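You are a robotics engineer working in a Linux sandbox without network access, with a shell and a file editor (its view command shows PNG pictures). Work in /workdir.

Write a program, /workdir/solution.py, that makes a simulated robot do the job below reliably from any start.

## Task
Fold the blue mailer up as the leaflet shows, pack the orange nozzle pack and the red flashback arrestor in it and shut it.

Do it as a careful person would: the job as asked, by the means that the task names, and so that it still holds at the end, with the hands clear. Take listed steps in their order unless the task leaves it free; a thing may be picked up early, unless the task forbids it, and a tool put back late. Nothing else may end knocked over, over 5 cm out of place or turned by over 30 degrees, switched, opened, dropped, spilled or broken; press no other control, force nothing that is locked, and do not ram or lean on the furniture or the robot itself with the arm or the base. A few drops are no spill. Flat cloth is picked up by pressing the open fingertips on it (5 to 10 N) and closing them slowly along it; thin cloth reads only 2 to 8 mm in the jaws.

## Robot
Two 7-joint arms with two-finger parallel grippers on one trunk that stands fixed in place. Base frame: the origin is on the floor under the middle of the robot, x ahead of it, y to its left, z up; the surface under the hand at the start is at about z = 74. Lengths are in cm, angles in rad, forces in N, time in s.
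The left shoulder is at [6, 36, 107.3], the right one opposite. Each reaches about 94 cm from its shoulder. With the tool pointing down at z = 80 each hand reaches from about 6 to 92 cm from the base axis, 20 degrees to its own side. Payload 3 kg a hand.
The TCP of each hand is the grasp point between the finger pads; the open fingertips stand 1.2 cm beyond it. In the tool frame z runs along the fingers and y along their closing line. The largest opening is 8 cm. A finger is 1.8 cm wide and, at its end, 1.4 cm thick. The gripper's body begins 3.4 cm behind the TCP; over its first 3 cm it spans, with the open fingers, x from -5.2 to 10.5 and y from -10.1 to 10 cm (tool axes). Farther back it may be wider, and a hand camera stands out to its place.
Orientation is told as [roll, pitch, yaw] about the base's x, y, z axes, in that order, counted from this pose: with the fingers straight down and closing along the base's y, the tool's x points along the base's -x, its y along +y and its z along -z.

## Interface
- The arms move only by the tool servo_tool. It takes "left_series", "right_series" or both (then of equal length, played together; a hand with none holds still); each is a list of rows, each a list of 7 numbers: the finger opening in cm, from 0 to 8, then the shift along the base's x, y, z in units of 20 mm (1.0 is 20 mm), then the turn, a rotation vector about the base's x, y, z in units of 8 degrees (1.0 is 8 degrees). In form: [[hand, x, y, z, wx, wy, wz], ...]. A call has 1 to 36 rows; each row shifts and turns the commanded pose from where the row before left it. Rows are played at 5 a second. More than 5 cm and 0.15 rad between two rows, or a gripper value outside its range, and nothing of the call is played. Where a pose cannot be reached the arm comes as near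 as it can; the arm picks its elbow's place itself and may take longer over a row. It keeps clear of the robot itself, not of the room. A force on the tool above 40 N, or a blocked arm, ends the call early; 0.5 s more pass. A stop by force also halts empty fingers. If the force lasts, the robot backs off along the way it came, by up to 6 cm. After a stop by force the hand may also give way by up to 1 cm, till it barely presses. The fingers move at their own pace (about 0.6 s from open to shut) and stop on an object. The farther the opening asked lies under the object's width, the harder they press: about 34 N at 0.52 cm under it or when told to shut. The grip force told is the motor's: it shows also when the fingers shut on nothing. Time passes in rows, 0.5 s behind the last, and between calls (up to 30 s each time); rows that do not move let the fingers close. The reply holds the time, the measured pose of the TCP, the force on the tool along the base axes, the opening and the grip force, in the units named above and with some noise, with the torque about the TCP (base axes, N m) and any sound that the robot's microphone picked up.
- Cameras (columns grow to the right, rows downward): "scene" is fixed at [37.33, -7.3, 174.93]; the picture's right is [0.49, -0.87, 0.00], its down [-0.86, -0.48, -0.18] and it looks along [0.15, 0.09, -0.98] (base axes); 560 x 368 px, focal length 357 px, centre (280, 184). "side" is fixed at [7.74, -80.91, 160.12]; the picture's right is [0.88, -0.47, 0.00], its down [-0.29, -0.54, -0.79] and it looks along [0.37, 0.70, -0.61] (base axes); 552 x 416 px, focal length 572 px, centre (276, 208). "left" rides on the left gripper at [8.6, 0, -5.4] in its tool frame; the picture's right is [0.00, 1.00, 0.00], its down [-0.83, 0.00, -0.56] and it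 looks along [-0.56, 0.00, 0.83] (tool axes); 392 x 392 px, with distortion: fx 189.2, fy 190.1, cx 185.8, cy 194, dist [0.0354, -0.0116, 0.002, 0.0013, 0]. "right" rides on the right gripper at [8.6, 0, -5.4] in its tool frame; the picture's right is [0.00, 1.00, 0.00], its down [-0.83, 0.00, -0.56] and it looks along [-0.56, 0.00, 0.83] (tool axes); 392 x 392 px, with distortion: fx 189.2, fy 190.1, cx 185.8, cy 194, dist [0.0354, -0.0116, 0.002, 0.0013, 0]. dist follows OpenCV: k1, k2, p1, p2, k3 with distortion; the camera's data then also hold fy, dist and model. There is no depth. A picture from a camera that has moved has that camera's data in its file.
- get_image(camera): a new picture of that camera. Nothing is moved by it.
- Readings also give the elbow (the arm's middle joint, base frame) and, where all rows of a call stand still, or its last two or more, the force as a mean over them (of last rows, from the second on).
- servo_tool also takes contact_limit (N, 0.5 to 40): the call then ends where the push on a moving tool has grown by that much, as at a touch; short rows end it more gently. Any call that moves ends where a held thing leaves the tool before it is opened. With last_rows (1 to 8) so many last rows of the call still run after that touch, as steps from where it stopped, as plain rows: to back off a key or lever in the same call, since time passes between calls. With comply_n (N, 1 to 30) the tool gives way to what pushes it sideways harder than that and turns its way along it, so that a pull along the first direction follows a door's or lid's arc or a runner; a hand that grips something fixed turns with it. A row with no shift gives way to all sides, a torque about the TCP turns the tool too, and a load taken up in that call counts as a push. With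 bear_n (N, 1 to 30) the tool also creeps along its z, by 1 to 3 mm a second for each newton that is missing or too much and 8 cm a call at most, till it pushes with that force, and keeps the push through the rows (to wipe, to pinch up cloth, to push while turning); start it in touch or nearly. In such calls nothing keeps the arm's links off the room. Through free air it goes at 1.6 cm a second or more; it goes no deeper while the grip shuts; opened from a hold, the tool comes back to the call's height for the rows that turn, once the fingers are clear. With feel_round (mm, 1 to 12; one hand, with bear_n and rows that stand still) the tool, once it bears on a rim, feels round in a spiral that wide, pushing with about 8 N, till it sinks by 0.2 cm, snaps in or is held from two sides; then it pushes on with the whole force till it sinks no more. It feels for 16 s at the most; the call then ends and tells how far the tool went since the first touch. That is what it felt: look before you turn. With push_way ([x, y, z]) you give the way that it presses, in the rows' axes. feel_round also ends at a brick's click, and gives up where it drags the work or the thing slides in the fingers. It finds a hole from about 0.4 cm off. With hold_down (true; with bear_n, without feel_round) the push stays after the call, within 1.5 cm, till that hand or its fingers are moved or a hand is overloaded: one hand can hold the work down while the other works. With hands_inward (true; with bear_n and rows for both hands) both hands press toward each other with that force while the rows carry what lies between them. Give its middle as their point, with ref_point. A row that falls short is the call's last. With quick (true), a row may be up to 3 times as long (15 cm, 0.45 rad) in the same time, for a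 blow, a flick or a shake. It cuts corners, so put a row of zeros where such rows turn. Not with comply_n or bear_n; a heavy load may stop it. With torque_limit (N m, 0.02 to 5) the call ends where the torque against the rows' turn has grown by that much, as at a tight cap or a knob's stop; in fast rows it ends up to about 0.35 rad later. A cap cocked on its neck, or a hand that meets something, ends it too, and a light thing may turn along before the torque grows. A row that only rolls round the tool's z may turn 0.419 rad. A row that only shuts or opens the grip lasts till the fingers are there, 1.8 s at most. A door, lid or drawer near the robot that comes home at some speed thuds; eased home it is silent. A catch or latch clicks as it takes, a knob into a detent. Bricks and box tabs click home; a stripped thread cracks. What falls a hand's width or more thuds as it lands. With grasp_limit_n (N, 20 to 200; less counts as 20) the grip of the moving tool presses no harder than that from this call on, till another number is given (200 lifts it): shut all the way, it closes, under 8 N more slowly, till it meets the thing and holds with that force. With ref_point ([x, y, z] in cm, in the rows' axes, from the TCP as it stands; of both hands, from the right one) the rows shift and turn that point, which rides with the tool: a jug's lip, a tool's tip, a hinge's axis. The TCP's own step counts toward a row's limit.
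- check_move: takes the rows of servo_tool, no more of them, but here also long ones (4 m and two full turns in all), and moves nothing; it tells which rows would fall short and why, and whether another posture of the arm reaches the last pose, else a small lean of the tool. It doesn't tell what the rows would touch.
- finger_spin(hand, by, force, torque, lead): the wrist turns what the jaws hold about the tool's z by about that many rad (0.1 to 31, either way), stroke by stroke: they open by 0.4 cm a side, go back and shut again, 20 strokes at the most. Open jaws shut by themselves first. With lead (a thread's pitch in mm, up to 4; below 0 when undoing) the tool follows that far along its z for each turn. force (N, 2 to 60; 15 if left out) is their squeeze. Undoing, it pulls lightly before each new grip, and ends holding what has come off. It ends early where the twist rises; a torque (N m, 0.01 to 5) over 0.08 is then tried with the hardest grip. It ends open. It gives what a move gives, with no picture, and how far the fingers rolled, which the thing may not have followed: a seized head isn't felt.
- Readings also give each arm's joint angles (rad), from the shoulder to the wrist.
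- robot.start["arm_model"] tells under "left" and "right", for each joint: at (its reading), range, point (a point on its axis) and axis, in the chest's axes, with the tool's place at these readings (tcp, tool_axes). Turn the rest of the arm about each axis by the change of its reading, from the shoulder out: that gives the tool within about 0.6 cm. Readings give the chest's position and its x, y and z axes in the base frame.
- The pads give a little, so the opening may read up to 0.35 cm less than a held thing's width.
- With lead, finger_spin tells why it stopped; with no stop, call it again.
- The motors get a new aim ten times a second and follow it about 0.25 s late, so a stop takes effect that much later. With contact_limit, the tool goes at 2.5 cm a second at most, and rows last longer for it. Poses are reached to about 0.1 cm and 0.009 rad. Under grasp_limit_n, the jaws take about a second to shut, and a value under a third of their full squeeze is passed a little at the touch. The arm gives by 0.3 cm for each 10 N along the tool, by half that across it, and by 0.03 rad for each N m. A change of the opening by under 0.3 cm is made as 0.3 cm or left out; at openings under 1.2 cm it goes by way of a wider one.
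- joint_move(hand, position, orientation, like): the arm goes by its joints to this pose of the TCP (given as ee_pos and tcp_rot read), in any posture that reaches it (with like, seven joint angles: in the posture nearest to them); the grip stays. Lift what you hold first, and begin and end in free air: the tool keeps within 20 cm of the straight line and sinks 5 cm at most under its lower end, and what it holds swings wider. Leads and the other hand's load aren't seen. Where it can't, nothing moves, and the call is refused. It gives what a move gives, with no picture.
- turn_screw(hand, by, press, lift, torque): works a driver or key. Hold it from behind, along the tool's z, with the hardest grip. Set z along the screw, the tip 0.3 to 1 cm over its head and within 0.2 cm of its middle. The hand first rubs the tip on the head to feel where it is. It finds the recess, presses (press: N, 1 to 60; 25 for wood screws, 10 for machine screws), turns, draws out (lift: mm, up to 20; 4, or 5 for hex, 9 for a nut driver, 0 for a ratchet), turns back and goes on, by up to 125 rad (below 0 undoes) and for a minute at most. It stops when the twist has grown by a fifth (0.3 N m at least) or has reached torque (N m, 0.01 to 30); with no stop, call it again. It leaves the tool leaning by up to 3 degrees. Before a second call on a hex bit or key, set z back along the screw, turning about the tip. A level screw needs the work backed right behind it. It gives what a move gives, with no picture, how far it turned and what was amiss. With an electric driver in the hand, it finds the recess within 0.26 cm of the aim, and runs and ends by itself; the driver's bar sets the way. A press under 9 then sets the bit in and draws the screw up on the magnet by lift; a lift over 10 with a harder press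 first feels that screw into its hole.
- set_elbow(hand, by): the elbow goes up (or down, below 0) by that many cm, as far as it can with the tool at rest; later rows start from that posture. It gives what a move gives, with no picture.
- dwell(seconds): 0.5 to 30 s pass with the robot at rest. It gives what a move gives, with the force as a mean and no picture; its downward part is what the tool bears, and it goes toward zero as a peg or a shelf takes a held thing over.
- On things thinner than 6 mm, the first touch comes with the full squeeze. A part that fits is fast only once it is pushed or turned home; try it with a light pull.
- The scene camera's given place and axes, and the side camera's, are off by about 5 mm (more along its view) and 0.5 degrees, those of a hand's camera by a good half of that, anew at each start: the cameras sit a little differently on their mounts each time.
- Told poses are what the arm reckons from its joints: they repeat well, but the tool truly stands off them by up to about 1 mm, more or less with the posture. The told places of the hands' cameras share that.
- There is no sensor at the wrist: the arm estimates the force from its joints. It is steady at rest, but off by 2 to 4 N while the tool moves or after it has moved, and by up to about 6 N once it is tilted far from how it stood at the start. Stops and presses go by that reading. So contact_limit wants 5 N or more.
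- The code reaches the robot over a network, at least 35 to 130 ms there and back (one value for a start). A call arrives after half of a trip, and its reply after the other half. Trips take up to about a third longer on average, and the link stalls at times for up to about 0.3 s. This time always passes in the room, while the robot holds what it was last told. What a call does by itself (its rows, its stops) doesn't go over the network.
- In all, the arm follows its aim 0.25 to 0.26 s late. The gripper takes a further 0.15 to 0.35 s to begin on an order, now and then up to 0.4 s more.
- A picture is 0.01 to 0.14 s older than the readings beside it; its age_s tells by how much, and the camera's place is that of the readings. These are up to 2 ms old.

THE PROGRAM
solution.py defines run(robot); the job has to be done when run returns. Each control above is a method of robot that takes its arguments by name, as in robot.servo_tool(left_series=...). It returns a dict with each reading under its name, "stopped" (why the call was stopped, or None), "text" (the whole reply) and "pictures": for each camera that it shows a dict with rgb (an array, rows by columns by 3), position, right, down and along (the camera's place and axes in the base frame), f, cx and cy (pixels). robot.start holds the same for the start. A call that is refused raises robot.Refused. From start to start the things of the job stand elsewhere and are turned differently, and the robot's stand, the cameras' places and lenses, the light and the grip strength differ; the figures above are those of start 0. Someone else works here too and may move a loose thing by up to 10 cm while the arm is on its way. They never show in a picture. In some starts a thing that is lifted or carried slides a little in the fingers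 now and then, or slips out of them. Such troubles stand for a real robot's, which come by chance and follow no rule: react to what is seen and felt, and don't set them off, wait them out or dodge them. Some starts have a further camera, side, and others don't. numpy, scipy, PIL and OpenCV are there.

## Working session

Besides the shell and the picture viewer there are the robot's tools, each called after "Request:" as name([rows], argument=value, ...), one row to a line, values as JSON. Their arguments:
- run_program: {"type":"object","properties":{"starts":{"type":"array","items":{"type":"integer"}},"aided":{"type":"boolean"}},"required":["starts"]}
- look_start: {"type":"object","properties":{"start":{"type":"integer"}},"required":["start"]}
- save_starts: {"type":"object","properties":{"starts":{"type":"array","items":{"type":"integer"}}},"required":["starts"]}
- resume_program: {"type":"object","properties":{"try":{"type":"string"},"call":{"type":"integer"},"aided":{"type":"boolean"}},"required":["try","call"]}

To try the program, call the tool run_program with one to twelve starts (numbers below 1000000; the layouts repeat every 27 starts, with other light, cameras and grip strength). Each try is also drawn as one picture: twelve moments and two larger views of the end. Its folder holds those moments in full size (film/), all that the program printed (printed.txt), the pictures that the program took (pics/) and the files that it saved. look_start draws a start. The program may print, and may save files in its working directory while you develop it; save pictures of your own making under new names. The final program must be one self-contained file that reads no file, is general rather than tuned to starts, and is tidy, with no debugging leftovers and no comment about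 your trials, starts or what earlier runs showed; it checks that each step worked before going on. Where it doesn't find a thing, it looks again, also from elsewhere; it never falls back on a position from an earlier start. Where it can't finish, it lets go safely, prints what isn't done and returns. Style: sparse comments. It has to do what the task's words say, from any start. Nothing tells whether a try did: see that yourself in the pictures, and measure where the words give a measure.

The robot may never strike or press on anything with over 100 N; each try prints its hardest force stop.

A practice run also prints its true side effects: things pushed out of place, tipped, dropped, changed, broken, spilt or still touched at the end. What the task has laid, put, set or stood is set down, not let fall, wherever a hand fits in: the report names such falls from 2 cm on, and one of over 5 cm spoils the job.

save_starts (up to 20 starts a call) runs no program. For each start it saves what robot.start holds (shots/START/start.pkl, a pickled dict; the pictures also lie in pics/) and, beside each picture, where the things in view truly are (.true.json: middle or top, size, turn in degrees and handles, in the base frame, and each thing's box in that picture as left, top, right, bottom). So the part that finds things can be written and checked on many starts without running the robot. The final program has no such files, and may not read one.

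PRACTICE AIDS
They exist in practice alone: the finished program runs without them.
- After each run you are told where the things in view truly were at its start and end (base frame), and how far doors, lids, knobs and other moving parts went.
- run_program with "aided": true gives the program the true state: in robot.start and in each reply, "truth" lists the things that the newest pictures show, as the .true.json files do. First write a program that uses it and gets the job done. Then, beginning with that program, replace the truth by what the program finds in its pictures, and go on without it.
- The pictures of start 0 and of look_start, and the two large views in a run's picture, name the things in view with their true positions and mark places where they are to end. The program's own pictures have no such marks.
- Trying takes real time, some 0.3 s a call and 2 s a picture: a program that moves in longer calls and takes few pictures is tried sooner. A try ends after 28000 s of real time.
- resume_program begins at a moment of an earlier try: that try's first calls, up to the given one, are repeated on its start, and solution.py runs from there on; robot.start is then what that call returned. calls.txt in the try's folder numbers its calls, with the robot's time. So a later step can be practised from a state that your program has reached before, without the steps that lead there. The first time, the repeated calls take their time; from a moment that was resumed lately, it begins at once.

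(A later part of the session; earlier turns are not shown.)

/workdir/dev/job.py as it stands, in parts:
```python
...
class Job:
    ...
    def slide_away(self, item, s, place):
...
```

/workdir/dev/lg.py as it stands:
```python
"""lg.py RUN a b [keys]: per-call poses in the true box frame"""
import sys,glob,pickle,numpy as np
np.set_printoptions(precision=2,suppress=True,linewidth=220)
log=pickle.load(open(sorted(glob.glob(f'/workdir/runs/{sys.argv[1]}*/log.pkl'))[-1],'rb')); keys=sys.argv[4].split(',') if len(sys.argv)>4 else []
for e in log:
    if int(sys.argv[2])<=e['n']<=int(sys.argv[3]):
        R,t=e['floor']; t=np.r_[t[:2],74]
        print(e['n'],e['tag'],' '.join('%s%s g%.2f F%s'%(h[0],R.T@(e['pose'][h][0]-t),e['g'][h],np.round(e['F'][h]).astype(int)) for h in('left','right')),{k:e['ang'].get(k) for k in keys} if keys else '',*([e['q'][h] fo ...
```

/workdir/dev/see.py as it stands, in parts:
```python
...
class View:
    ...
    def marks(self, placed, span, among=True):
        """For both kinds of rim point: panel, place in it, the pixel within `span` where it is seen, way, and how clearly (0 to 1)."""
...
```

Request:
run_program(starts=[127,105,119,130,133,136], aided=true)

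```text
start 127: the program ran to its end; ended at 631 s after 281 calls; force stops 5, the hardest at 46 N; side effects: none; picture: runs/058_start127/film.png
truly, at the start (base frame, cm): blue mailer middle [48.4, -4.2, 74.1], turned -90.0 degrees; orange nozzle pack middle [55.2, 39.2, 74.9], turned -119.0 degrees; blue mailer inside top [48.8, -4.2, 74.3], turned -90.0 degrees; red flashback arrestor middle [55.1, -27.3, 75.0], turned -128.0 degrees; blue mailer right back ear middle [57.6, -16.5, 74.1], turned to 0.0 degrees (shut 90.0, open 0.0); blue mailer right lid wing middle [67.0, -15.2, 74.1], turned to 0.0 degrees (shut 90.0, open 0.0); blue mailer right wall top middle [48.4, -20.7, 74.1], turned to 0.0 degrees (shut 90.0, open 0.0); blue mailer right outer wall middle [48.4, -17.2, 74.1], turned to 0.0 degrees (shut 90.0, open 0.0); blue mailer right inner wall middle [48.4, -24.2, 74.1], turned to 0.0 degrees (shut 90.0, open 0.0); blue mailer back wall middle [57.7, -4.2, 74.1], turned to -0.0 degrees (shut 90.0, open 0.0); blue mailer lid middle [66.8, -4.2, 74.1], turned to -0.0 degrees (shut 90.0, open 0.0); blue mailer right front ear middle [39.2, -16.5, 74.1], turned to -0.0 degrees (shut 90.0, open 0.0); blue mailer left inner wall middle [48.3, 15.7, 74.1], turned to 0.0 degrees (shut 90.0, open 0.0); blue mailer left back ear middle [57.5, 8.0, 74.1], turned to 0.0 degrees (shut 90.0, open 0.0); blue mailer left wall top middle [48.3, 12.2, 74.1], turned to 0.0 degrees (shut 90.0, open 0.0); blue mailer left lid wing middle [66.9, 6.9, 74.1], turned to 0.0 degrees (shut 90.0, open 0.0)
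truly, at the end (base frame, cm): blue mailer middle [49.8, -2.3, 74.1], turned -90.0 degrees; orange nozzle pack middle [55.2, 39.2, 74.9], turned -119.0 degrees; blue mailer inside top [50.2, -2.3, 74.3], turned -90.0 degrees; red flashback arrestor middle [55.2, -38.2, 75.0], turned -128.0 degrees; blue mailer right lid wing middle [60.4, -13.3, 85.2], turned to -0.0 degrees (shut 90.0, open 0.0); blue mailer left inner wall middle [49.8, 9.7, 81.3], turned to 86.9 degrees (shut 90.0, open 0.0); blue mailer left lid wing middle [60.3, 8.8, 85.2], turned to -0.3 degrees (shut 90.0, open 0.0); blue mailer left wall top middle [49.8, 11.9, 79.1], turned to 6.6 degrees (shut 90.0, open 0.0); blue mailer right front ear middle [46.2, -11.6, 77.4], turned to 94.4 degrees (shut 90.0, open 0.0); blue mailer tuck flap middle [65.7, -2.2, 92.1], turned to -0.0 degrees (shut 90.0, open 0.0); blue mailer left front ear middle [46.0, 6.9, 77.4], turned to 95.9 degrees (shut 90.0, open 0.0); blue mailer right back ear middle [53.6, -11.6, 77.4], turned to 94.1 degrees (shut 90.0, open 0.0); blue mailer left outer wall middle [49.8, 9.6, 76.5], turned to 48.1 degrees (shut 90.0, open 0.0); blue mailer right inner wall middle [50.0, -22.2, 74.3], turned to 0.5 degrees (shut 90.0, open 0.0); blue mailer lid middle [60.3, -2.3, 85.2], turned to -31.9 degrees (shut 90.0, open 0.0); blue mailer right wall top middle [49.9, -18.8, 74.2], turned to 0.5 degrees (shut 90.0, open 0.0)
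truly, parts that move: blue mailer right back ear turns from 90 (shut) to 0 (open) degrees: 0 at the start, -71.1 to 164.8 on the way, 94.1 at the end; blue mailer right lid wing turns from 90 (shut) to 0 (open) degrees: 0 at the start, 0 to 0 on the way, -0 at the end; blue mailer right wall top turns from 90 (shut) to 0 (open) degrees: 0 at the start, -0.5 to 0.5 on the way, 0.5 at the end; blue mailer right outer wall turns from 90 (shut) to 0 (open) degrees: 0 at the start, -0.1 to 11.6 on the way, 0.6 at the end; blue mailer right inner wall turns from 90 (shut) to 0 (open) degrees: 0 at the start, 0 to 0.5 on the way, 0.5 at the end; blue mailer back wall turns from 90 (shut) to 0 (open) degrees: -0 at the start, -0 to 158.8 on the way, 84.1 at the end; blue mailer lid turns from 90 (shut) to 0 (open) degrees: -0 at the start, -64.3 to 51.4 on the way, -31.9 at the end; blue mailer right front ear turns from 90 (shut) to 0 (open) degrees: -0 at the start, -13.8 to 164.1 on the way, 94.4 at the end
Stopped: could not fold and lock the left side. Not done: fold and lock the left side; fold and lock the right side; pack the nozzle pack; pack the flashback arrestor; fold the wings and the tuck flap; lower the lid; shut the lid.

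start 105: the program ran to its end; ended at 759 s after 328 calls; force stops 2, the hardest at 40 N; side effects: none; picture: runs/058_start105/film.png
truly, at the start (base frame, cm): blue mailer middle [57.5, 13.0, 74.1], turned -90.0 degrees; orange nozzle pack middle [66.3, 44.3, 74.9], turned 162.0 degrees; blue mailer inside top [57.9, 13.0, 74.3], turned -90.0 degrees; red flashback arrestor middle [66.0, -15.8, 75.0], turned -77.0 degrees; blue mailer left inner wall middle [57.5, 32.9, 74.1], turned to 0.0 degrees (shut 90.0, open 0.0); blue mailer left wall top middle [57.5, 29.5, 74.1], turned to 0.0 degrees (shut 90.0, open 0.0); blue mailer right inner wall middle [57.5, -6.9, 74.1], turned to 0.0 degrees (shut 90.0, open 0.0); blue mailer left outer wall middle [57.5, 26.0, 74.1], turned to 0.0 degrees (shut 90.0, open 0.0); blue mailer right back ear middle [66.7, 0.8, 74.1], turned to 0.0 degrees (shut 90.0, open 0.0); blue mailer right wall top middle [57.5, -3.5, 74.1], turned to 0.0 degrees (shut 90.0, open 0.0); blue mailer left front ear middle [48.3, 25.2, 74.1], turned to -0.0 degrees (shut 90.0, open 0.0); blue mailer left back ear middle [66.7, 25.2, 74.1], turned to 0.0 degrees (shut 90.0, open 0.0); blue mailer right lid wing middle [76.0, 2.0, 74.1], turned to 0.0 degrees (shut 90.0, open 0.0); blue mailer right outer wall middle [57.5, 0.0, 74.1], turned to 0.0 degrees (shut 90.0, open 0.0); blue mailer left lid wing middle [76.0, 24.0, 74.1], turned to 0.0 degrees (shut 90.0, open 0.0); blue mailer right front ear middle [48.3, 0.8, 74.1], turned to -0.0 degrees (shut 90.0, open 0.0)
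truly, at the end (base frame, cm): blue mailer middle [57.7, 11.2, 74.1], turned -88.0 degrees; orange nozzle pack middle [57.9, 15.0, 75.2], turned -176.0 degrees; blue mailer inside top [58.1, 11.2, 74.3], turned -88.0 degrees; red flashback arrestor middle [58.2, 7.4, 75.3], turned 1.0 degrees; blue mailer left wall top middle [57.4, 20.7, 80.5], turned to 88.1 degrees (shut 90.0, open 0.0); blue mailer right wall top middle [58.0, 1.6, 80.5], turned to 86.5 degrees (shut 90.0, open 0.0); blue mailer right front ear middle [54.6, 1.5, 77.2], turned to 89.5 degrees (shut 90.0, open 0.0); blue mailer left front ear middle [54.0, 20.6, 77.2], turned to 89.5 degrees (shut 90.0, open 0.0); blue mailer left lid wing middle [57.4, 19.3, 78.1], turned to 103.2 degrees (shut 90.0, open 0.0); blue mailer right lid wing middle [58.0, 3.0, 78.1], turned to 103.0 degrees (shut 90.0, open 0.0); blue mailer left outer wall middle [57.4, 21.0, 77.3], turned to 89.6 degrees (shut 90.0, open 0.0); blue mailer right outer wall middle [58.0, 1.3, 77.3], turned to 89.6 degrees (shut 90.0, open 0.0); blue mailer left inner wall middle [57.4, 20.3, 77.4], turned to 91.3 degrees (shut 90.0, open 0.0); blue mailer right inner wall middle [58.0, 2.0, 77.4], turned to 92.9 degrees (shut 90.0, open 0.0); blue mailer left back ear middle [60.8, 20.8, 77.1], turned to 89.6 degrees (shut 90.0, open 0.0); blue mailer right back ear middle [61.4, 1.8, 77.1], turned to 89.6 degrees (shut 90.0, open 0.0)
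truly, parts that move: blue mailer left inner wall turns from 90 (shut) to 0 (open) degrees: 0 at the start, 0 to 107.9 on the way, 91.3 at the end; blue mailer left wall top turns from 90 (shut) to 0 (open) degrees: 0 at the start, -0.5 to 98.2 on the way, 88.1 at the end; blue mailer right inner wall turns from 90 (shut) to 0 (open) degrees: 0 at the start, 0 to 105.3 on the way, 92.9 at the end; blue mailer left outer wall turns from 90 (shut) to 0 (open) degrees: 0 at the start, 0 to 90.7 on the way, 89.6 at the end; blue mailer right back ear turns from 90 (shut) to 0 (open) degrees: 0 at the start, -76.2 to 165.4 on the way, 89.6 at the end; blue mailer right wall top turns from 90 (shut) to 0 (open) degrees: 0 at the start, -0.4 to 99.3 on the way, 86.5 at the end; blue mailer left front ear turns from 90 (shut) to 0 (open) degrees: -0 at the start, -13.1 to 170.1 on the way, 89.5 at the end; blue mailer left back ear turns from 90 (shut) to 0 (open) degrees: 0 at the start, -76.2 to 163.9 on the way, 89.6 at the end

start 119: the program ran to its end; ended at 923 s after 388 calls; force stops 1, the hardest at 40 N; side effects: none; picture: runs/058_start119/film.png
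truly, at the start (base frame, cm): blue mailer middle [52.5, 8.0, 74.1], turned -90.0 degrees; orange nozzle pack middle [59.2, 41.4, 74.9], turned 6.0 degrees; blue mailer inside top [52.9, 8.0, 74.3], turned -90.0 degrees; red flashback arrestor middle [62.7, -22.8, 75.0], turned -110.0 degrees; blue mailer right inner wall middle [52.5, -11.9, 74.1], turned to 0.0 degrees (shut 90.0, open 0.0); blue mailer right wall top middle [52.5, -8.5, 74.1], turned to 0.0 degrees (shut 90.0, open 0.0); blue mailer right outer wall middle [52.5, -5.0, 74.1], turned to 0.0 degrees (shut 90.0, open 0.0); blue mailer right back ear middle [61.7, -4.2, 74.1], turned to 0.0 degrees (shut 90.0, open 0.0); blue mailer left wall top middle [52.5, 24.5, 74.1], turned to 0.0 degrees (shut 90.0, open 0.0); blue mailer left inner wall middle [52.5, 27.9, 74.1], turned to 0.0 degrees (shut 90.0, open 0.0); blue mailer left outer wall middle [52.5, 21.0, 74.1], turned to 0.0 degrees (shut 90.0, open 0.0); blue mailer left front ear middle [43.3, 20.3, 74.1], turned to -0.0 degrees (shut 90.0, open 0.0); blue mailer right front ear middle [43.3, -4.2, 74.1], turned to -0.0 degrees (shut 90.0, open 0.0); blue mailer left back ear middle [61.7, 20.3, 74.1], turned to 0.0 degrees (shut 90.0, open 0.0); blue mailer right lid wing middle [71.0, -3.0, 74.1], turned to 0.0 degrees (shut 90.0, open 0.0); blue mailer front wall middle [43.2, 8.0, 74.1], turned to 0.0 degrees (shut 90.0, open 0.0)
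truly, at the end (base frame, cm): blue mailer middle [52.5, 8.4, 74.1], turned -91.0 degrees; orange nozzle pack middle [52.7, 12.2, 75.2], turned 1.0 degrees; blue mailer inside top [52.9, 8.4, 74.3], turned -91.0 degrees; red flashback arrestor middle [50.8, 4.2, 75.3], turned 178.0 degrees; blue mailer tuck flap middle [56.8, 8.4, 94.6], turned to 38.2 degrees (shut 90.0, open 0.0); blue mailer left lid wing middle [56.4, 16.5, 86.5], turned to 103.4 degrees (shut 90.0, open 0.0); blue mailer right lid wing middle [56.2, 0.2, 86.5], turned to 103.6 degrees (shut 90.0, open 0.0); blue mailer left wall top middle [52.6, 17.9, 80.5], turned to 86.5 degrees (shut 90.0, open 0.0); blue mailer right wall top middle [52.4, -1.1, 80.5], turned to 88.1 degrees (shut 90.0, open 0.0); blue mailer lid middle [58.6, 8.3, 86.4], turned to -0.3 degrees (shut 90.0, open 0.0); blue mailer left front ear middle [49.2, 18.0, 77.2], turned to 89.5 degrees (shut 90.0, open 0.0); blue mailer right front ear middle [49.0, -1.0, 77.2], turned to 89.5 degrees (shut 90.0, open 0.0); blue mailer left outer wall middle [52.6, 18.3, 77.3], turned to 89.6 degrees (shut 90.0, open 0.0); blue mailer right outer wall middle [52.4, -1.4, 77.3], turned to 89.6 degrees (shut 90.0, open 0.0); blue mailer left inner wall middle [52.6, 17.6, 77.4], turned to 92.8 degrees (shut 90.0, open 0.0); blue mailer right inner wall middle [52.4, -0.7, 77.4], turned to 91.3 degrees (shut 90.0, open 0.0)
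truly, parts that move: blue mailer right inner wall turns from 90 (shut) to 0 (open) degrees: 0 at the start, 0 to 101.4 on the way, 91.3 at the end; blue mailer right wall top turns from 90 (shut) to 0 (open) degrees: 0 at the start, -0.5 to 99.2 on the way, 88.1 at the end; blue mailer right outer wall turns from 90 (shut) to 0 (open) degrees: 0 at the start, 0 to 90.5 on the way, 89.6 at the end; blue mailer right back ear turns from 90 (shut) to 0 (open) degrees: 0 at the start, -78.3 to 165.2 on the way, 89.5 at the end; blue mailer left wall top turns from 90 (shut) to 0 (open) degrees: 0 at the start, -0.5 to 98.8 on the way, 86.5 at the end; blue mailer left inner wall turns from 90 (shut) to 0 (open) degrees: 0 at the start, 0 to 110.4 on the way, 92.8 at the end; blue mailer left outer wall turns from 90 (shut) to 0 (open) degrees: 0 at the start, 0 to 90.7 on the way, 89.6 at the end; blue mailer left front ear turns from 90 (shut) to 0 (open) degrees: -0 at the start, -10.4 to 166.1 on the way, 89.5 at the end
Stopped: could not fold the wings and the tuck flap. Not done: fold the wings and the tuck flap; lower the lid; shut the lid.

start 130: the program ran to its end; ended at 693 s after 296 calls; force stops 0; side effects: none; picture: runs/058_start130/film.png
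truly, at the start (base frame, cm): blue mailer middle [57.7, 0.0, 74.1], turned -89.0 degrees; orange nozzle pack middle [64.1, 37.2, 74.9], turned 180.0 degrees; blue mailer inside top [58.1, 0.0, 74.3], turned -89.0 degrees; red flashback arrestor middle [64.1, -31.4, 75.0], turned 71.0 degrees; blue mailer left inner wall middle [57.4, 19.9, 74.1], turned to 0.0 degrees (shut 90.0, open 0.0); blue mailer left wall top middle [57.4, 16.5, 74.1], turned to 0.0 degrees (shut 90.0, open 0.0); blue mailer left outer wall middle [57.5, 13.0, 74.1], turned to 0.0 degrees (shut 90.0, open 0.0); blue mailer left front ear middle [48.3, 12.1, 74.1], turned to -0.0 degrees (shut 90.0, open 0.0); blue mailer right front ear middle [48.6, -12.4, 74.1], turned to -0.0 degrees (shut 90.0, open 0.0); blue mailer right wall top middle [57.9, -16.5, 74.1], turned to 0.0 degrees (shut 90.0, open 0.0); blue mailer right inner wall middle [57.9, -19.9, 74.1], turned to 0.0 degrees (shut 90.0, open 0.0); blue mailer right outer wall middle [57.8, -13.0, 74.1], turned to 0.0 degrees (shut 90.0, open 0.0); blue mailer left back ear middle [66.7, 12.3, 74.1], turned to 0.0 degrees (shut 90.0, open 0.0); blue mailer front wall middle [48.4, -0.1, 74.1], turned to 0.0 degrees (shut 90.0, open 0.0); blue mailer right back ear middle [67.0, -12.2, 74.1], turned to 0.0 degrees (shut 90.0, open 0.0); blue mailer left lid wing middle [76.1, 11.2, 74.1], turned to 0.0 degrees (shut 90.0, open 0.0)
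truly, at the end (base frame, cm): blue mailer middle [57.1, 0.2, 74.1], turned -92.0 degrees; orange nozzle pack middle [57.4, 3.9, 75.2], turned 180.0 degrees; blue mailer inside top [57.5, 0.2, 74.3], turned -92.0 degrees; red flashback arrestor middle [57.4, -3.7, 75.3], turned -2.0 degrees; blue mailer right wall top middle [56.8, -9.3, 80.5], turned to 88.6 degrees (shut 90.0, open 0.0); blue mailer left wall top middle [57.4, 9.7, 80.5], turned to 87.3 degrees (shut 90.0, open 0.0); blue mailer right front ear middle [53.3, -9.2, 77.2], turned to 89.5 degrees (shut 90.0, open 0.0); blue mailer left front ear middle [54.0, 9.8, 77.2], turned to 89.5 degrees (shut 90.0, open 0.0); blue mailer right lid wing middle [56.8, -8.0, 78.1], turned to 103.0 degrees (shut 90.0, open 0.0); blue mailer right outer wall middle [56.7, -9.7, 77.3], turned to 89.6 degrees (shut 90.0, open 0.0); blue mailer right inner wall middle [56.8, -8.9, 77.4], turned to 90.8 degrees (shut 90.0, open 0.0); blue mailer left lid wing middle [57.4, 8.4, 78.1], turned to 103.2 degrees (shut 90.0, open 0.0); blue mailer left outer wall middle [57.4, 10.0, 77.3], turned to 89.6 degrees (shut 90.0, open 0.0); blue mailer left inner wall middle [57.4, 9.3, 77.4], turned to 92.0 degrees (shut 90.0, open 0.0); blue mailer right back ear middle [60.1, -9.4, 77.1], turned to 89.6 degrees (shut 90.0, open 0.0); blue mailer left back ear middle [60.8, 9.6, 77.1], turned to 89.6 degrees (shut 90.0, open 0.0)
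truly, parts that move: blue mailer left inner wall turns from 90 (shut) to 0 (open) degrees: 0 at the start, 0 to 104.1 on the way, 92 at the end; blue mailer left wall top turns from 90 (shut) to 0 (open) degrees: 0 at the start, -0.4 to 93.1 on the way, 87.3 at the end; blue mailer left outer wall turns from 90 (shut) to 0 (open) degrees: 0 at the start, 0 to 90.7 on the way, 89.6 at the end; blue mailer left front ear turns from 90 (shut) to 0 (open) degrees: -0 at the start, -11.5 to 165.4 on the way, 89.5 at the end; blue mailer right front ear turns from 90 (shut) to 0 (open) degrees: -0 at the start, -11.5 to 166.4 on the way, 89.5 at the end; blue mailer right wall top turns from 90 (shut) to 0 (open) degrees: 0 at the start, -0.4 to 98.9 on the way, 88.6 at the end; blue mailer right inner wall turns from 90 (shut) to 0 (open) degrees: 0 at the start, 0 to 100.5 on the way, 90.8 at the end; blue mailer right outer wall turns from 90 (shut) to 0 (open) degrees: 0 at the start, 0 to 90.5 on the way, 89.6 at the end

start 133: the program ran to its end; ended at 686 s after 290 calls; force stops 1, the hardest at 40 N; side effects: none; picture: runs/058_start133/film.png
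truly, at the start (base frame, cm): blue mailer middle [52.5, 8.0, 74.1], turned -90.0 degrees; orange nozzle pack middle [63.4, 44.5, 74.9], turned 55.0 degrees; blue mailer inside top [52.9, 8.0, 74.3], turned -90.0 degrees; red flashback arrestor middle [61.0, -26.5, 75.0], turned 43.0 degrees; blue mailer right inner wall middle [52.5, -11.9, 74.1], turned to 0.0 degrees (shut 90.0, open 0.0); blue mailer right wall top middle [52.5, -8.5, 74.1], turned to 0.0 degrees (shut 90.0, open 0.0); blue mailer right outer wall middle [52.5, -5.0, 74.1], turned to 0.0 degrees (shut 90.0, open 0.0); blue mailer left inner wall middle [52.5, 27.9, 74.1], turned to 0.0 degrees (shut 90.0, open 0.0); blue mailer right front ear middle [43.3, -4.2, 74.1], turned to -0.0 degrees (shut 90.0, open 0.0); blue mailer left wall top middle [52.5, 24.5, 74.1], turned to 0.0 degrees (shut 90.0, open 0.0); blue mailer left outer wall middle [52.5, 21.0, 74.1], turned to 0.0 degrees (shut 90.0, open 0.0); blue mailer right back ear middle [61.7, -4.2, 74.1], turned to 0.0 degrees (shut 90.0, open 0.0); blue mailer left back ear middle [61.7, 20.2, 74.1], turned to 0.0 degrees (shut 90.0, open 0.0); blue mailer left front ear middle [43.3, 20.2, 74.1], turned to -0.0 degrees (shut 90.0, open 0.0); blue mailer left lid wing middle [71.0, 19.0, 74.1], turned to 0.0 degrees (shut 90.0, open 0.0); blue mailer front wall middle [43.2, 8.0, 74.1], turned to 0.0 degrees (shut 90.0, open 0.0)
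truly, at the end (base frame, cm): blue mailer middle [53.5, 8.3, 74.1], turned -88.0 degrees; orange nozzle pack middle [53.5, 12.1, 75.2], turned 3.0 degrees; blue mailer inside top [53.9, 8.3, 74.3], turned -88.0 degrees; red flashback arrestor middle [54.0, 4.5, 75.3], turned 1.0 degrees; blue mailer left wall top middle [53.2, 17.8, 80.5], turned to 88.2 degrees (shut 90.0, open 0.0); blue mailer right wall top middle [53.8, -1.3, 80.5], turned to 88.4 degrees (shut 90.0, open 0.0); blue mailer right front ear middle [50.3, -1.4, 77.2], turned to 89.5 degrees (shut 90.0, open 0.0); blue mailer left front ear middle [49.7, 17.7, 77.2], turned to 89.5 degrees (shut 90.0, open 0.0); blue mailer left outer wall middle [53.2, 18.1, 77.3], turned to 89.6 degrees (shut 90.0, open 0.0); blue mailer right outer wall middle [53.8, -1.6, 77.3], turned to 89.6 degrees (shut 90.0, open 0.0); blue mailer left lid wing middle [53.2, 16.4, 78.0], turned to 103.2 degrees (shut 90.0, open 0.0); blue mailer right lid wing middle [53.8, 0.1, 78.0], turned to 103.1 degrees (shut 90.0, open 0.0); blue mailer left inner wall middle [53.2, 17.4, 77.4], turned to 91.2 degrees (shut 90.0, open 0.0); blue mailer right inner wall middle [53.8, -0.9, 77.4], turned to 91.0 degrees (shut 90.0, open 0.0); blue mailer left back ear middle [56.5, 17.9, 77.1], turned to 89.6 degrees (shut 90.0, open 0.0); blue mailer right back ear middle [57.1, -1.1, 77.1], turned to 89.6 degrees (shut 90.0, open 0.0)
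truly, parts that move: blue mailer right inner wall turns from 90 (shut) to 0 (open) degrees: 0 at the start, 0 to 108.1 on the way, 91 at the end; blue mailer right wall top turns from 90 (shut) to 0 (open) degrees: 0 at the start, -0.4 to 99.2 on the way, 88.4 at the end; blue mailer right outer wall turns from 90 (shut) to 0 (open) degrees: 0 at the start, 0 to 90.6 on the way, 89.6 at the end; blue mailer left inner wall turns from 90 (shut) to 0 (open) degrees: 0 at the start, 0 to 104.1 on the way, 91.2 at the end; blue mailer right front ear turns from 90 (shut) to 0 (open) degrees: -0 at the start, -12.3 to 165.7 on the way, 89.5 at the end; blue mailer left wall top turns from 90 (shut) to 0 (open) degrees: 0 at the start, -0.5 to 95.2 on the way, 88.2 at the end; blue mailer left outer wall turns from 90 (shut) to 0 (open) degrees: 0 at the start, 0 to 90.8 on the way, 89.6 at the end; blue mailer right back ear turns from 90 (shut) to 0 (open) degrees: 0 at the start, -78.9 to 165.5 on the way, 89.6 at the end

start 136: the program ran to its end; ended at 775 s after 348 calls; force stops 1, the hardest at 40 N; side effects: none; picture: runs/058_start136/film.png
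truly, at the start (base frame, cm): blue mailer middle [52.5, 3.0, 74.1], turned -90.0 degrees; orange nozzle pack middle [58.3, 38.3, 74.9], turned 61.0 degrees; blue mailer inside top [52.9, 3.0, 74.3], turned -90.0 degrees; red flashback arrestor middle [61.6, -29.2, 75.0], turned 119.0 degrees; blue mailer right wall top middle [52.5, -13.5, 74.1], turned to 0.0 degrees (shut 90.0, open 0.0); blue mailer right outer wall middle [52.5, -10.0, 74.1], turned to 0.0 degrees (shut 90.0, open 0.0); blue mailer right inner wall middle [52.5, -16.9, 74.1], turned to 0.0 degrees (shut 90.0, open 0.0); blue mailer right front ear middle [43.3, -9.2, 74.1], turned to -0.0 degrees (shut 90.0, open 0.0); blue mailer right back ear middle [61.7, -9.2, 74.1], turned to 0.0 degrees (shut 90.0, open 0.0); blue mailer front wall middle [43.2, 3.0, 74.1], turned to 0.0 degrees (shut 90.0, open 0.0); blue mailer back wall middle [61.8, 3.0, 74.1], turned to -0.0 degrees (shut 90.0, open 0.0); blue mailer right lid wing middle [71.0, -8.0, 74.1], turned to 0.0 degrees (shut 90.0, open 0.0); blue mailer left inner wall middle [52.5, 22.9, 74.1], turned to 0.0 degrees (shut 90.0, open 0.0); blue mailer left wall top middle [52.5, 19.5, 74.1], turned to 0.0 degrees (shut 90.0, open 0.0); blue mailer left outer wall middle [52.5, 16.0, 74.1], turned to 0.0 degrees (shut 90.0, open 0.0); blue mailer left front ear middle [43.3, 15.2, 74.1], turned to -0.0 degrees (shut 90.0, open 0.0)
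truly, at the end (base frame, cm): blue mailer middle [53.5, 3.6, 74.1], turned -89.0 degrees; orange nozzle pack middle [53.9, 7.3, 75.2], turned 2.0 degrees; blue mailer inside top [53.9, 3.6, 74.3], turned -89.0 degrees; red flashback arrestor middle [53.1, -0.4, 75.3], turned -180.0 degrees; blue mailer left wall top middle [53.3, 13.1, 80.5], turned to 82.6 degrees (shut 90.0, open 0.0); blue mailer right wall top middle [53.7, -6.0, 80.5], turned to 88.1 degrees (shut 90.0, open 0.0); blue mailer left front ear middle [49.9, 13.0, 77.2], turned to 89.5 degrees (shut 90.0, open 0.0); blue mailer right front ear middle [50.3, -6.0, 77.2], turned to 89.5 degrees (shut 90.0, open 0.0); blue mailer left lid wing middle [53.3, 11.7, 78.1], turned to 103.2 degrees (shut 90.0, open 0.0); blue mailer left outer wall middle [53.3, 13.4, 77.3], turned to 89.6 degrees (shut 90.0, open 0.0); blue mailer right lid wing middle [53.7, -4.6, 78.1], turned to 103.0 degrees (shut 90.0, open 0.0); blue mailer right outer wall middle [53.7, -6.3, 77.3], turned to 89.6 degrees (shut 90.0, open 0.0); blue mailer left inner wall middle [53.3, 12.7, 77.4], turned to 96.7 degrees (shut 90.0, open 0.0); blue mailer right inner wall middle [53.7, -5.6, 77.4], turned to 91.2 degrees (shut 90.0, open 0.0); blue mailer left back ear middle [56.6, 13.1, 77.1], turned to 89.6 degrees (shut 90.0, open 0.0); blue mailer right back ear middle [57.1, -5.9, 77.1], turned to 89.6 degrees (shut 90.0, open 0.0)
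truly, parts that move: blue mailer right wall top turns from 90 (shut) to 0 (open) degrees: 0 at the start, -0.4 to 98.5 on the way, 88.1 at the end; blue mailer right outer wall turns from 90 (shut) to 0 (open) degrees: 0 at the start, 0 to 90.5 on the way, 89.6 at the end; blue mailer right inner wall turns from 90 (shut) to 0 (open) degrees: 0 at the start, 0 to 108.2 on the way, 91.2 at the end; blue mailer right front ear turns from 90 (shut) to 0 (open) degrees: -0 at the start, -14.2 to 164.7 on the way, 89.5 at the end; blue mailer right back ear turns from 90 (shut) to 0 (open) degrees: 0 at the start, -32 to 170.1 on the way, 89.6 at the end; blue mailer front wall turns from 90 (shut) to 0 (open) degrees: 0 at the start, 0 to 141.7 on the way, 89.5 at the end; blue mailer back wall turns from 90 (shut) to 0 (open) degrees: -0 at the start, -0 to 155.1 on the way, 90.8 at the end; blue mailer right lid wing turns from 90 (shut) to 0 (open) degrees: 0 at the start, -0.1 to 172 on the way, 103 at the end
```

```bash
cd /workdir; cat > dev/sum.sh <<'E'
#!/bin/bash
for d in /workdir/runs/$1*; do echo "#### ${d##*/}"; awk '/^== end/{print; next} /^==/{st=$2; n=0; next} /^   look/{n++; if(n>1) print "step",st,"look",n,$0; if($3<0.62) print "LOW",st,$0} /TROUBLE|REFUSED|NOTE|square_up/{ if($0!~/click, click/ && $0!~/slide_away.*changed by as much/) print "step",st,$0}' $d/marks.txt | cut -c1-165 | head -${2:-14}; done
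E
chmod +x dev/sum.sh; dev/sum.sh 058
```

```text
#### 058_start105
step 0 [44] prime_back_wall:719 NOTE stopped in row 8 (right hand): the force on the tool passed its limit at 40 N (the readings are from after the stop); the comman
step 0 look 2    look:586 share 0.90 n2 0.9s x-0.05 y+0.01 yaw-0.02 B0(-0) Lid9(9)
step 0 [59] square_up:685 @56.6,10.8,0.0 y1
step 0 look 3    look:586 share 0.90 n2 0.6s x-0.05 y+0.04 yaw+0.48 B0(-0) Lid11(11)
step 0 look 4    look:586 share 0.81 n2 0.9s x-0.02 y+0.06 yaw-0.22 B11(10) Lid27(54)
step 6 [210] lock_side:901 NOTE stopped in row 7 (left hand): the force on the tool passed its limit at 40 N (the readings are from after the stop); the commanded g0
== end call 328 clock 759 real 922 F=90 B=91 Lid=90 T=90 lFe=90 lBe=90 lO=90 lT=88 lI=91 lW=103 rFe=90 rBe=90 rO=90 rT=86 rI=93 rW=103
#### 058_start119
step 0 look 2    look:586 share 0.81 n2 1.0s x-0.12 y+0.06 yaw-0.00 B9(10) Lid29(57)
step 1 [62] back_wall:762 NOTE stopped in row 9 (right hand): the force on the tool passed its limit at 40 N (the readings are from after the stop); the commande B=1
step 9 TROUBLE squeeze_wing:1087 the wing is not folded
step 9 look 2    look:586 share 0.74 n2 2.0s x-0.07 y+0.08 yaw-0.06 Lid89(88) T36(38)
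step 9 [311] square_up:685 @52.6,8.0,0.0 y0 red[-1.  -4.   1.1] y178 t0
step 9 look 3    look:586 share 0.78 n2 0.6s x-0.11 y+0.05 yaw-0.11 Lid88(86)
step 9 look 4    look:586 share 0.76 n2 2.2s x-0.08 y+0.03 yaw-0.62 Lid92(89) T35(38)
step 9 look 5    look:586 share 0.73 n2 2.2s x-0.08 y+0.06 yaw+0.04 Lid92(90) T35(38)
step 9 TROUBLE - could not fold the wings and the tuck flap
== end call 388 clock 923 real 1211 F=90 B=90 Lid=-0 T=38 lFe=90 lBe=90 lO=90 lT=86 lI=93 lW=103 rFe=90 rBe=90 rO=90 rT=88 rI=91 rW=104
#### 058_start127
step 1 [45] back_wall:762 NOTE stopped in row 12 (left hand): the force on the tool passed its limit at 40 N (the readings are from after the stop); the commande B=1
step 1 TROUBLE back_wall:762 stopped in row 12 (left hand): the force on the tool passed its limit at 40 N (the readings are from after the stop); the commanded pose
step 1 look 2    look:586 share 0.94 n2 2.1s x+0.13 y-0.19 yaw+0.36 B88(88) Lid60(59) F31(32)
step 5 [150] side:929 NOTE stopped in row 9 (left hand): the force on the tool passed its limit at 46 N (the readings are from after the stop); the commanded lFe=96 
step 5 TROUBLE side:929 stopped in row 9 (left hand): the force on the tool passed its limit at 46 N (the readings are from after the stop); the commanded pose is no
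step 5 [168] square_up:685 @49.8,-0.6,0.0 y0
step 5 look 2    look:586 share 0.85 n2 1.9s x+0.07 y-0.10 yaw-0.40 B81(81) Lid50(49) F84(84) lFe99(96) lT64(60) lI-4(2)
step 5 [184] lock_side:896 NOTE stopped in row 5 (left hand): the force on the tool passed its limit at 40 N (the readings are from after the stop); the commanded g5
step 5 TROUBLE lock_side:896 stopped in row 5 (left hand): the force on the tool passed its limit at 40 N (the readings are from after the stop); the commanded pose 
step 5 look 3    look:586 share 0.86 n2 3.3s x+0.02 y-0.12 yaw-0.58 B80(80) Lid48(48) F84(84) lFe99(96)
step 5 [202] square_up:685 @49.9,-0.4,0.0 y0
step 5 look 4    look:586 share 0.85 n2 1.8s x+0.08 y-0.15 yaw+0.02 B80(80) Lid48(48) F84(84) lBe92(90) lT64(61) lI-3(2)
step 5 [218] lock_side:896 NOTE stopped in row 5 (left hand): the force on the tool passed its limit at 40 N (the readings are from after the stop); the commanded g5
step 5 TROUBLE lock_side:896 stopped in row 5 (left hand): the force on the tool passed its limit at 40 N (the readings are from after the stop); the commanded pose 
#### 058_start130
step 0 look 2    look:586 share 0.81 n2 1.1s x-0.00 y+0.07 yaw-0.17 B10(10) Lid28(56)
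step 9 [223] square_up:685 @56.5,0.0,-0.1 y1 ora[0.9 3.8 1.1] y-179 t0 red[ 1.  -3.8  1.2] y1 t0
step 9 look 2    look:586 share 0.68 n2 2.3s x+0.03 y+0.05 yaw+0.58 Lid93(90) T54(60)
== end call 296 clock 693 real 816 F=89 B=91 Lid=90 T=90 lFe=90 lBe=90 lO=90 lT=87 lI=92 lW=103 rFe=90 rBe=90 rO=90 rT=89 rI=91 rW=103
#### 058_start133
step 0 [18] prime_back_wall:720 NOTE stopped in row 13 (right hand): the force on the tool passed its limit at 40 N (the readings are from after the stop); the comma
step 0 look 2    look:586 share 0.82 n2 1.0s x-0.00 y-0.04 yaw+0.56 B10(9) Lid27(56)
step 9 [252] squeeze_wing:1084 NOTE stopped in row 27 (right hand): the held thing left the tool; the commanded pose is now the measured one g0.55/1.33 rW=158 red[ 0
== end call 290 clock 686 real 863 F=90 B=91 Lid=91 T=89 lFe=90 lBe=90 lO=90 lT=88 lI=91 lW=103 rFe=90 rBe=90 rO=90 rT=88 rI=91 rW=103
#### 058_start136
step 0 look 2    look:586 share 0.84 n2 1.0s x+0.10 y-0.07 yaw-0.02 B9(9) Lid28(57)
step 5 [136] side:929 NOTE stopped in row 16 (left hand): the held thing left the tool; the commanded pose is now the measured one lT=71 lI=61
step 8 [222] pack:1027 NOTE heard: thud stopped in row 5 (right hand): the held thing left the tool; the commanded pose is now the measured one red[  0.  -18.2   0.8
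step 8 TROUBLE pack:1027 stopped in row 5 (right hand): the held thing left the tool; the commanded pose is now the measured one
step 8 [240] slide_away:965 NOTE stopped in row 15 (right hand): the force on the tool passed its limit at 40 N (the readings are from after the stop); the command r
step 8 TROUBLE slide_away:965 stopped in row 15 (right hand): the force on the tool passed its limit at 40 N (the readings are from after the stop); the commanded po
step 8 look 2    look:586 share 0.87 n2 0.5s x+0.11 y-0.10 yaw-0.34 Lid57(57)
step 8 look 3    look:586 share 0.87 n2 0.5s x+0.11 y-0.10 yaw-0.32 Lid57(57)
step 9 [310] squeeze_wing:1084 NOTE stopped in row 27 (right hand): the held thing left the tool; the commanded pose is now the measured one g0.60/1.25 rW=159
== end call 348 clock 774 real 899 F=90 B=91 Lid=90 T=90 lFe=90 lBe=90 lO=90 lT=83 lI=97 lW=103 rFe=90 rBe=90 rO=90 rT=88 rI=91 rW=103
```

```bash
cd /workdir; awk '/^== 1/{f=1} /^== 2/{f=0} f{print}' runs/058_start127/marks.txt | cut -c1-50,150-260 | head -12;  awk '/^== 5/{f=1} f{print}' runs/058_start127/marks.txt | sed 's/(the readings are from after the stop); the command[a-z]*//' | cut -c1-190 | head -42; python3 dev/lg.py 058_start127 139 151 lO,lT,lI,F,B,lFe,lBe | cut -c1-220
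```

```text
== 1 fold the back wall up call 33 clock 66 real 7
[34] park:538 Lid=20
   has_moved:594 share 0.77 n1 0.2s x+0.01 y-0.17 
[42] scoop_lid:747 B=40 Lid=44 lW=12
[43] pinch:650 g0.54/7.98 B=51 Lid=29 lW=8
[44] back_wall:759 B=140 Lid=-47 lBe=-8 lW=-3
[45] back_wall:762 NOTE stopped in row 12 (left hamande B=159 Lid=-64 lBe=-71 rBe=-71 @48.3,-4.2,0.0 y2
TROUBLE back_wall:762 stopped in row 12 (left handnded pose is now the measured one
[47] retreat:696 B=132 Lid=-28 lBe=-38 lW=2
[48] draw_back:638 B=84 rBe=-38
   look:586 share 0.93 n2 2.4s x+0.03 y-0.20 yaw-0
   has_moved:594 share 0.74 n1 0.2s x+0.01 y-0.18 
== 5 fold and lock the left side call 136 clock 345 real 463
[140] pinch_front:661 g8.01/4.47 F=81 B=84
   has_moved:594 share 0.83 n1 0.2s x+0.00 y-0.22 yaw-0.36 
[142] pinch_front:665 g8.01/2.49
[143] pinch:650 g8.01/0.27 F=90
[145] raise_side:871 B=82 rO=12 @49.2,-4.8,1.9 y3 t12
[147] raise_side:873 lO=25 lT=13 lI=12 rO=1 @49.2,-4.7,0.0 y3
[148] raise_side:874 lO=38 lT=26
[149] raise_side:875 lFe=100 lO=91 lT=36
[150] side:929 NOTE stopped in row 9 (left hand): the force on the tool passed its limit at 46 N  lFe=96 lBe=84 lO=62 lT=94 lI=1
TROUBLE side:929 stopped in row 9 (left hand): the force on the tool passed its limit at 46 N  pose is now the measured one
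[152] retreat:696 F=84 lO=54 lT=90 lI=5 @49.4,-5.8,-0.1 y2
[155] retreat:696 lO=61 lT=81
[156] draw_back:638 lO=45 lT=55 lI=1
   look:586 share 0.85 n2 3.0s x+0.06 y-0.12 yaw-0.41 B82(82) Lid50(50) F84(84) lFe99(96)
[164] pinch_front:661 g4.50/8.01 lT=76 lI=4
   has_moved:594 share 0.83 n1 0.2s x+0.09 y-0.08 yaw-0.52 
[166] pinch_front:665 g2.49/8.01 lO=31 lT=106 lI=7 @49.7,-6.2,-0.1 y3
[167] pinch:650 g0.27/8.01 F=90 @49.3,-6.3,-0.1 y2
[168] square_up:685 @49.8,-0.6,0.0 y0
[169] free_front:669 F=84
[170] lift_off:634 lO=45 lT=60 lI=2
   look:586 share 0.85 n2 1.9s x+0.07 y-0.10 yaw-0.40 B81(81) Lid50(49) F84(84) lFe99(96) lT64(60) lI-4(2)
[177] pinch_front:661 g8.01/4.50
   has_moved:594 share 0.86 n1 0.2s x+0.04 y-0.09 yaw-0.50 
[179] pinch_front:665 g8.01/2.49
[180] pinch:650 g8.01/0.27 F=90
[182] raise_curled_side:890 lBe=89 lO=89 lT=45 lI=-2
[183] side:929 lO=72 lT=77 lI=5 @49.9,-1.1,0.0 y-1
[184] lock_side:896 NOTE stopped in row 5 (left hand): the force on the tool passed its limit at 40 N  g5.10/0.27 lO=76 lT=80
[185] lock_side:896 g5.10/0.27
TROUBLE lock_side:896 stopped in row 5 (left hand): the force on the tool passed its limit at 40 N  pose is now the measured one
[186] retreat:696 F=84
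[189] retreat:696 lO=67 @49.9,-1.4,-0.1 y-1
[190] draw_back:638 lO=46 lT=60 lI=2 @50.0,-1.7,-0.1 y0
   look:586 share 0.86 n2 3.3s x+0.02 y-0.12 yaw-0.58 B80(80) Lid48(48) F84(84) lFe99(96)
[198] pinch_front:661 g4.50/7.98 lT=74
   has_moved:594 share 0.84 n1 0.3s x+0.16 y-0.09 yaw-0.61 
[200] pinch_front:665 g2.49/7.98 lO=33 lT=107 lI=6
[201] pinch:650 g0.27/7.98 F=89
[202] square_up:685 @49.9,-0.4,0.0 y0
[203] free_front:669 F=84
139 park:540 l[ 9.78 21.3  27.05] g8.01 F[1 0 0] r[  7.59 -22.63  27.04] g7.98 F[-2  1  1] {'lO': 0.0, 'lT': -0.4, 'lI': 0.4, 'F': 86.0, 'B': 87.3, 'lFe': 95.9, 'lBe': 95.4}
140 pinch_front:661 l[ 9.83 21.37 26.99] g8.01 F[1 0 0] r[-6.83 -5.44  9.04] g4.47 F[-1  0  0] {'lO': 0.0, 'lT': -0.4, 'lI': 0.4, 'F': 81.2, 'B': 84.4, 'lFe': 95.9, 'lBe': 95.4}
142 pinch_front:665 l[ 9.83 21.34 26.99] g8.01 F[1 0 0] r[-6.28 -5.5   6.08] g2.49 F[0 1 1] {'lO': 0.0, 'lT': -0.4, 'lI': 0.4, 'F': 81.2, 'B': 84.4, 'lFe': 95.9, 'lBe': 95.4}
143 pinch:650 l[ 9.93 21.44 26.99] g8.01 F[1 1 0] r[-6.17 -5.4   6.11] g0.27 F[0 0 0] {'lO': 0.0, 'lT': -0.4, 'lI': 0.4, 'F': 89.8, 'B': 82.5, 'lFe': 95.9, 'lBe': 95.3}
144 raise_side:869 l[ 0.33 26.04  4.26] g0.00 F[1 0 1] r[-6.16 -5.42  6.11] g0.27 F[-2  0  3] {'lO': 0.1, 'lT': -0.4, 'lI': 0.4, 'F': 90.0, 'B': 81.9, 'lFe': 95.9, 'lBe': 95.3}
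145 raise_side:871 l[ 0.33 26.35  4.27] g0.00 F[0 0 1] r[-6.14 -6.49  6.86] g0.27 F[0 0 1] {'lO': 0.1, 'lT': -0.4, 'lI': 0.4, 'F': 89.9, 'B': 81.5, 'lFe': 95.9, 'lBe': 95.3}
146 raise_side:872 l[ 0.25 23.48  4.32] g0.00 F[1 2 1] r[-6.14 -6.48  6.87] g0.27 F[0 0 0] {'lO': 0.0, 'lT': -0.4, 'lI': 0.4, 'F': 89.9, 'B': 81.5, 'lFe': 95.9, 'lBe': 95.3}
147 raise_side:873 l[ 0.3  20.89  6.28] g0.00 F[2 5 2] r[-6.15 -5.37  6.19] g0.27 F[-2 -3  4] {'lO': 24.9, 'lT': 13.1, 'lI': 12.3, 'F': 90.1, 'B': 81.3, 'lFe': 95.9, 'lBe': 95.3}
148 raise_side:874 l[-0.05 17.81  8.41] g0.00 F[1 4 0] r[-6.07 -5.42  6.17] g0.27 F[-2 -1  3] {'lO': 37.7, 'lT': 26.3, 'lI': 12.2, 'F': 90.0, 'B': 81.3, 'lFe': 95.9, 'lBe': 95.3}
149 raise_side:875 l[-0.03  9.07  9.29] g0.00 F[0 6 1] r[-6.14 -5.47  6.1 ] g0.27 F[-1 -3  1] {'lO': 90.7, 'lT': 36.1, 'lI': 11.5, 'F': 89.9, 'B': 81.3, 'lFe': 99.8, 'lBe': 95.3}
150 side:929 l[0.09 9.66 9.01] g4.77 F[-2  3  7] r[-6.11 -5.44  6.11] g0.27 F[ 0 -4  2] {'lO': 62.0, 'lT': 94.4, 'lI': 1.3, 'F': 89.9, 'B': 82.0, 'lFe': 96.0, 'lBe': 83.8}
151 side:929 l[0.11 9.68 9.04] g4.77 F[0 4 8] r[-6.11 -5.38  6.11] g0.27 F[-2 -9  5] {'lO': 62.3, 'lT': 93.9, 'lI': 1.3, 'F': 90.0, 'B': 82.0, 'lFe': 96.0, 'lBe': 83.8}
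```

```bash
cd /workdir; awk '/^== 9/{f=1} f{print}' runs/058_start119/marks.txt | cut -c1-150 | head -62
```

```text
== 9 fold the wings and the tuck flap call 228 clock 510 real 665
   packed nozzle pack [1.35 4.22 3.45]
   packed flashback arrestor [ 0.68 -4.24 -2.33]
[234] pinch:650 g7.96/0.27
[237] pinch:650 g0.27/0.27
[238] fold_tuck:1063 T=108
[240] fold_tuck:1065 T=60
[245] pinch:650 g0.27/0.27
[246] twist_wing:1072 lW=83
[248] twist_wing:1074 lW=45
[251] squeeze_wing:1082 g0.00/0.27
[252] squeeze_wing:1084 g1.29/0.27 lW=159 @52.6,8.0,0.0 y3
[253] squeeze_wing:1085 g0.62/0.27 lW=172
[254] twist_wing:1072 rW=84 ora[0.6 3.8 1.1] y3 t0 red[-0.1 -3.9  1.2] y-179 t0
[256] twist_wing:1074 rW=46
[259] squeeze_wing:1082 g0.62/0.00
[260] squeeze_wing:1084 g0.62/1.36 rW=160
[261] squeeze_wing:1085 g0.62/0.59 rW=172
[262] flaps:1115 Lid=25
[264] flaps:1117 Lid=2
[265] free_wing:1093 lW=104 @52.6,8.4,-0.1 y1 red[-0.7 -3.9  1.2] y179 t0
[266] free_wing:1093 rW=103
   look:586 share 0.72 n2 2.2s x-0.07 y+0.02 yaw+0.07 Lid94(90) T45(60) lW106(103) rW107(103)
   packed nozzle pack [ 1.14  4.32 -0.02]
   packed flashback arrestor [ 0.13 -3.55 -2.23]
[273] pinch_front:661 g7.96/4.49 rW=120 ora[0.5 3.9 1.1] y3 t0
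   has_moved:594 share 0.61 n1 0.2s x-0.11 y+0.03 yaw+0.40 
[275] pinch_front:665 g7.96/2.50
[276] pinch:650 g7.96/0.27 Lid=-1 rW=124
[279] pinch:650 g0.27/0.27 T=51
[280] fold_tuck:1063 F=87 Lid=14 T=94 lW=108 @53.2,8.3,0.0 y-2 ora[0.7 3.8 1.1] y0 t0 red[-0.8 -3.9  1.1] y177 t0
[282] fold_tuck:1065 Lid=3 T=64 lW=104 @52.7,8.5,0.0 y0 ora[0.5 3.8 1.1] y2 t0 red[-0.7 -3.9  1.1] y178 t0
[284] fold_tuck:1067 F=90 @52.4,8.5,-0.1 y1
[285] squeeze_wing:1082 g0.00/0.27
[286] squeeze_wing:1084 g1.21/0.27 T=61 lW=161
[287] squeeze_wing:1085 g0.62/0.27 lW=172
[289] lift_off:634 T=28 rW=103 @52.9,7.7,0.1 y5 t1 ora[0.2 3.9 1.1] y6 t1 red[-0.5 -4.   1.2] y-177 t1
[290] park:538 T=38 @53.2,7.8,-0.1 y6 red[-0.4 -4.1  1.2] y-175 t0
[292] squeeze_wing:1082 g0.55/0.00
[293] squeeze_wing:1084 g0.55/1.33 rF30 @52.9,9.5,-0.1 y3 ora[0.2 3.8 1.1] y5 t0 red[-0.7 -4.1  1.2] y-179 t0
[294] squeeze_wing:1085 g0.55/0.16 rF29 rW=133
TROUBLE squeeze_wing:1087 the wing is not folded
[295] retreat:696 rF28 rW=104 @53.3,9.4,-0.1 y6 red[-0.6 -4.1  1.2] y-176 t0
[296] draw_back:638 @52.9,8.0,0.0 y4 ora[0.1 3.8 1.1] y6 t0 red[-0.7 -4.1  1.1] y-178 t0
[298] retreat:696 Lid=-1 lW=143
[299] draw_back:638 lW=104
   look:586 share 0.74 n2 2.0s x-0.07 y+0.08 yaw-0.06 Lid89(88) T36(38)
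[307] pinch_front:661 g7.96/4.49 rW=118
   has_moved:594 share 0.68 n1 0.2s x-0.15 y+0.00 yaw+0.26 
[309] pinch_front:665 g7.96/2.50 rW=122
[310] pinch:650 g7.96/0.27 rW=124
[311] square_up:685 @52.6,8.0,0.0 y0 red[-1.  -4.   1.1] y178 t0
[313] lift_off:634 Lid=-4 rW=104
   look:586 share 0.78 n2 0.6s x-0.11 y+0.05 yaw-0.11 Lid88(86)
   packed nozzle pack [ 1.06  4.22 -1.36]
   packed flashback arrestor [-0.15 -3.74 -4.33]
[320] pinch_front:661 g7.96/4.49 rW=116
   has_moved:594 share 0.71 n1 0.2s x-0.15 y-0.00 yaw+0.55 
[322] pinch_front:665 g7.96/2.50 rW=120
[323] pinch:650 g7.96/0.27
[324] grip:644 rW=123
[326] pinch:650 g0.27/0.27
```

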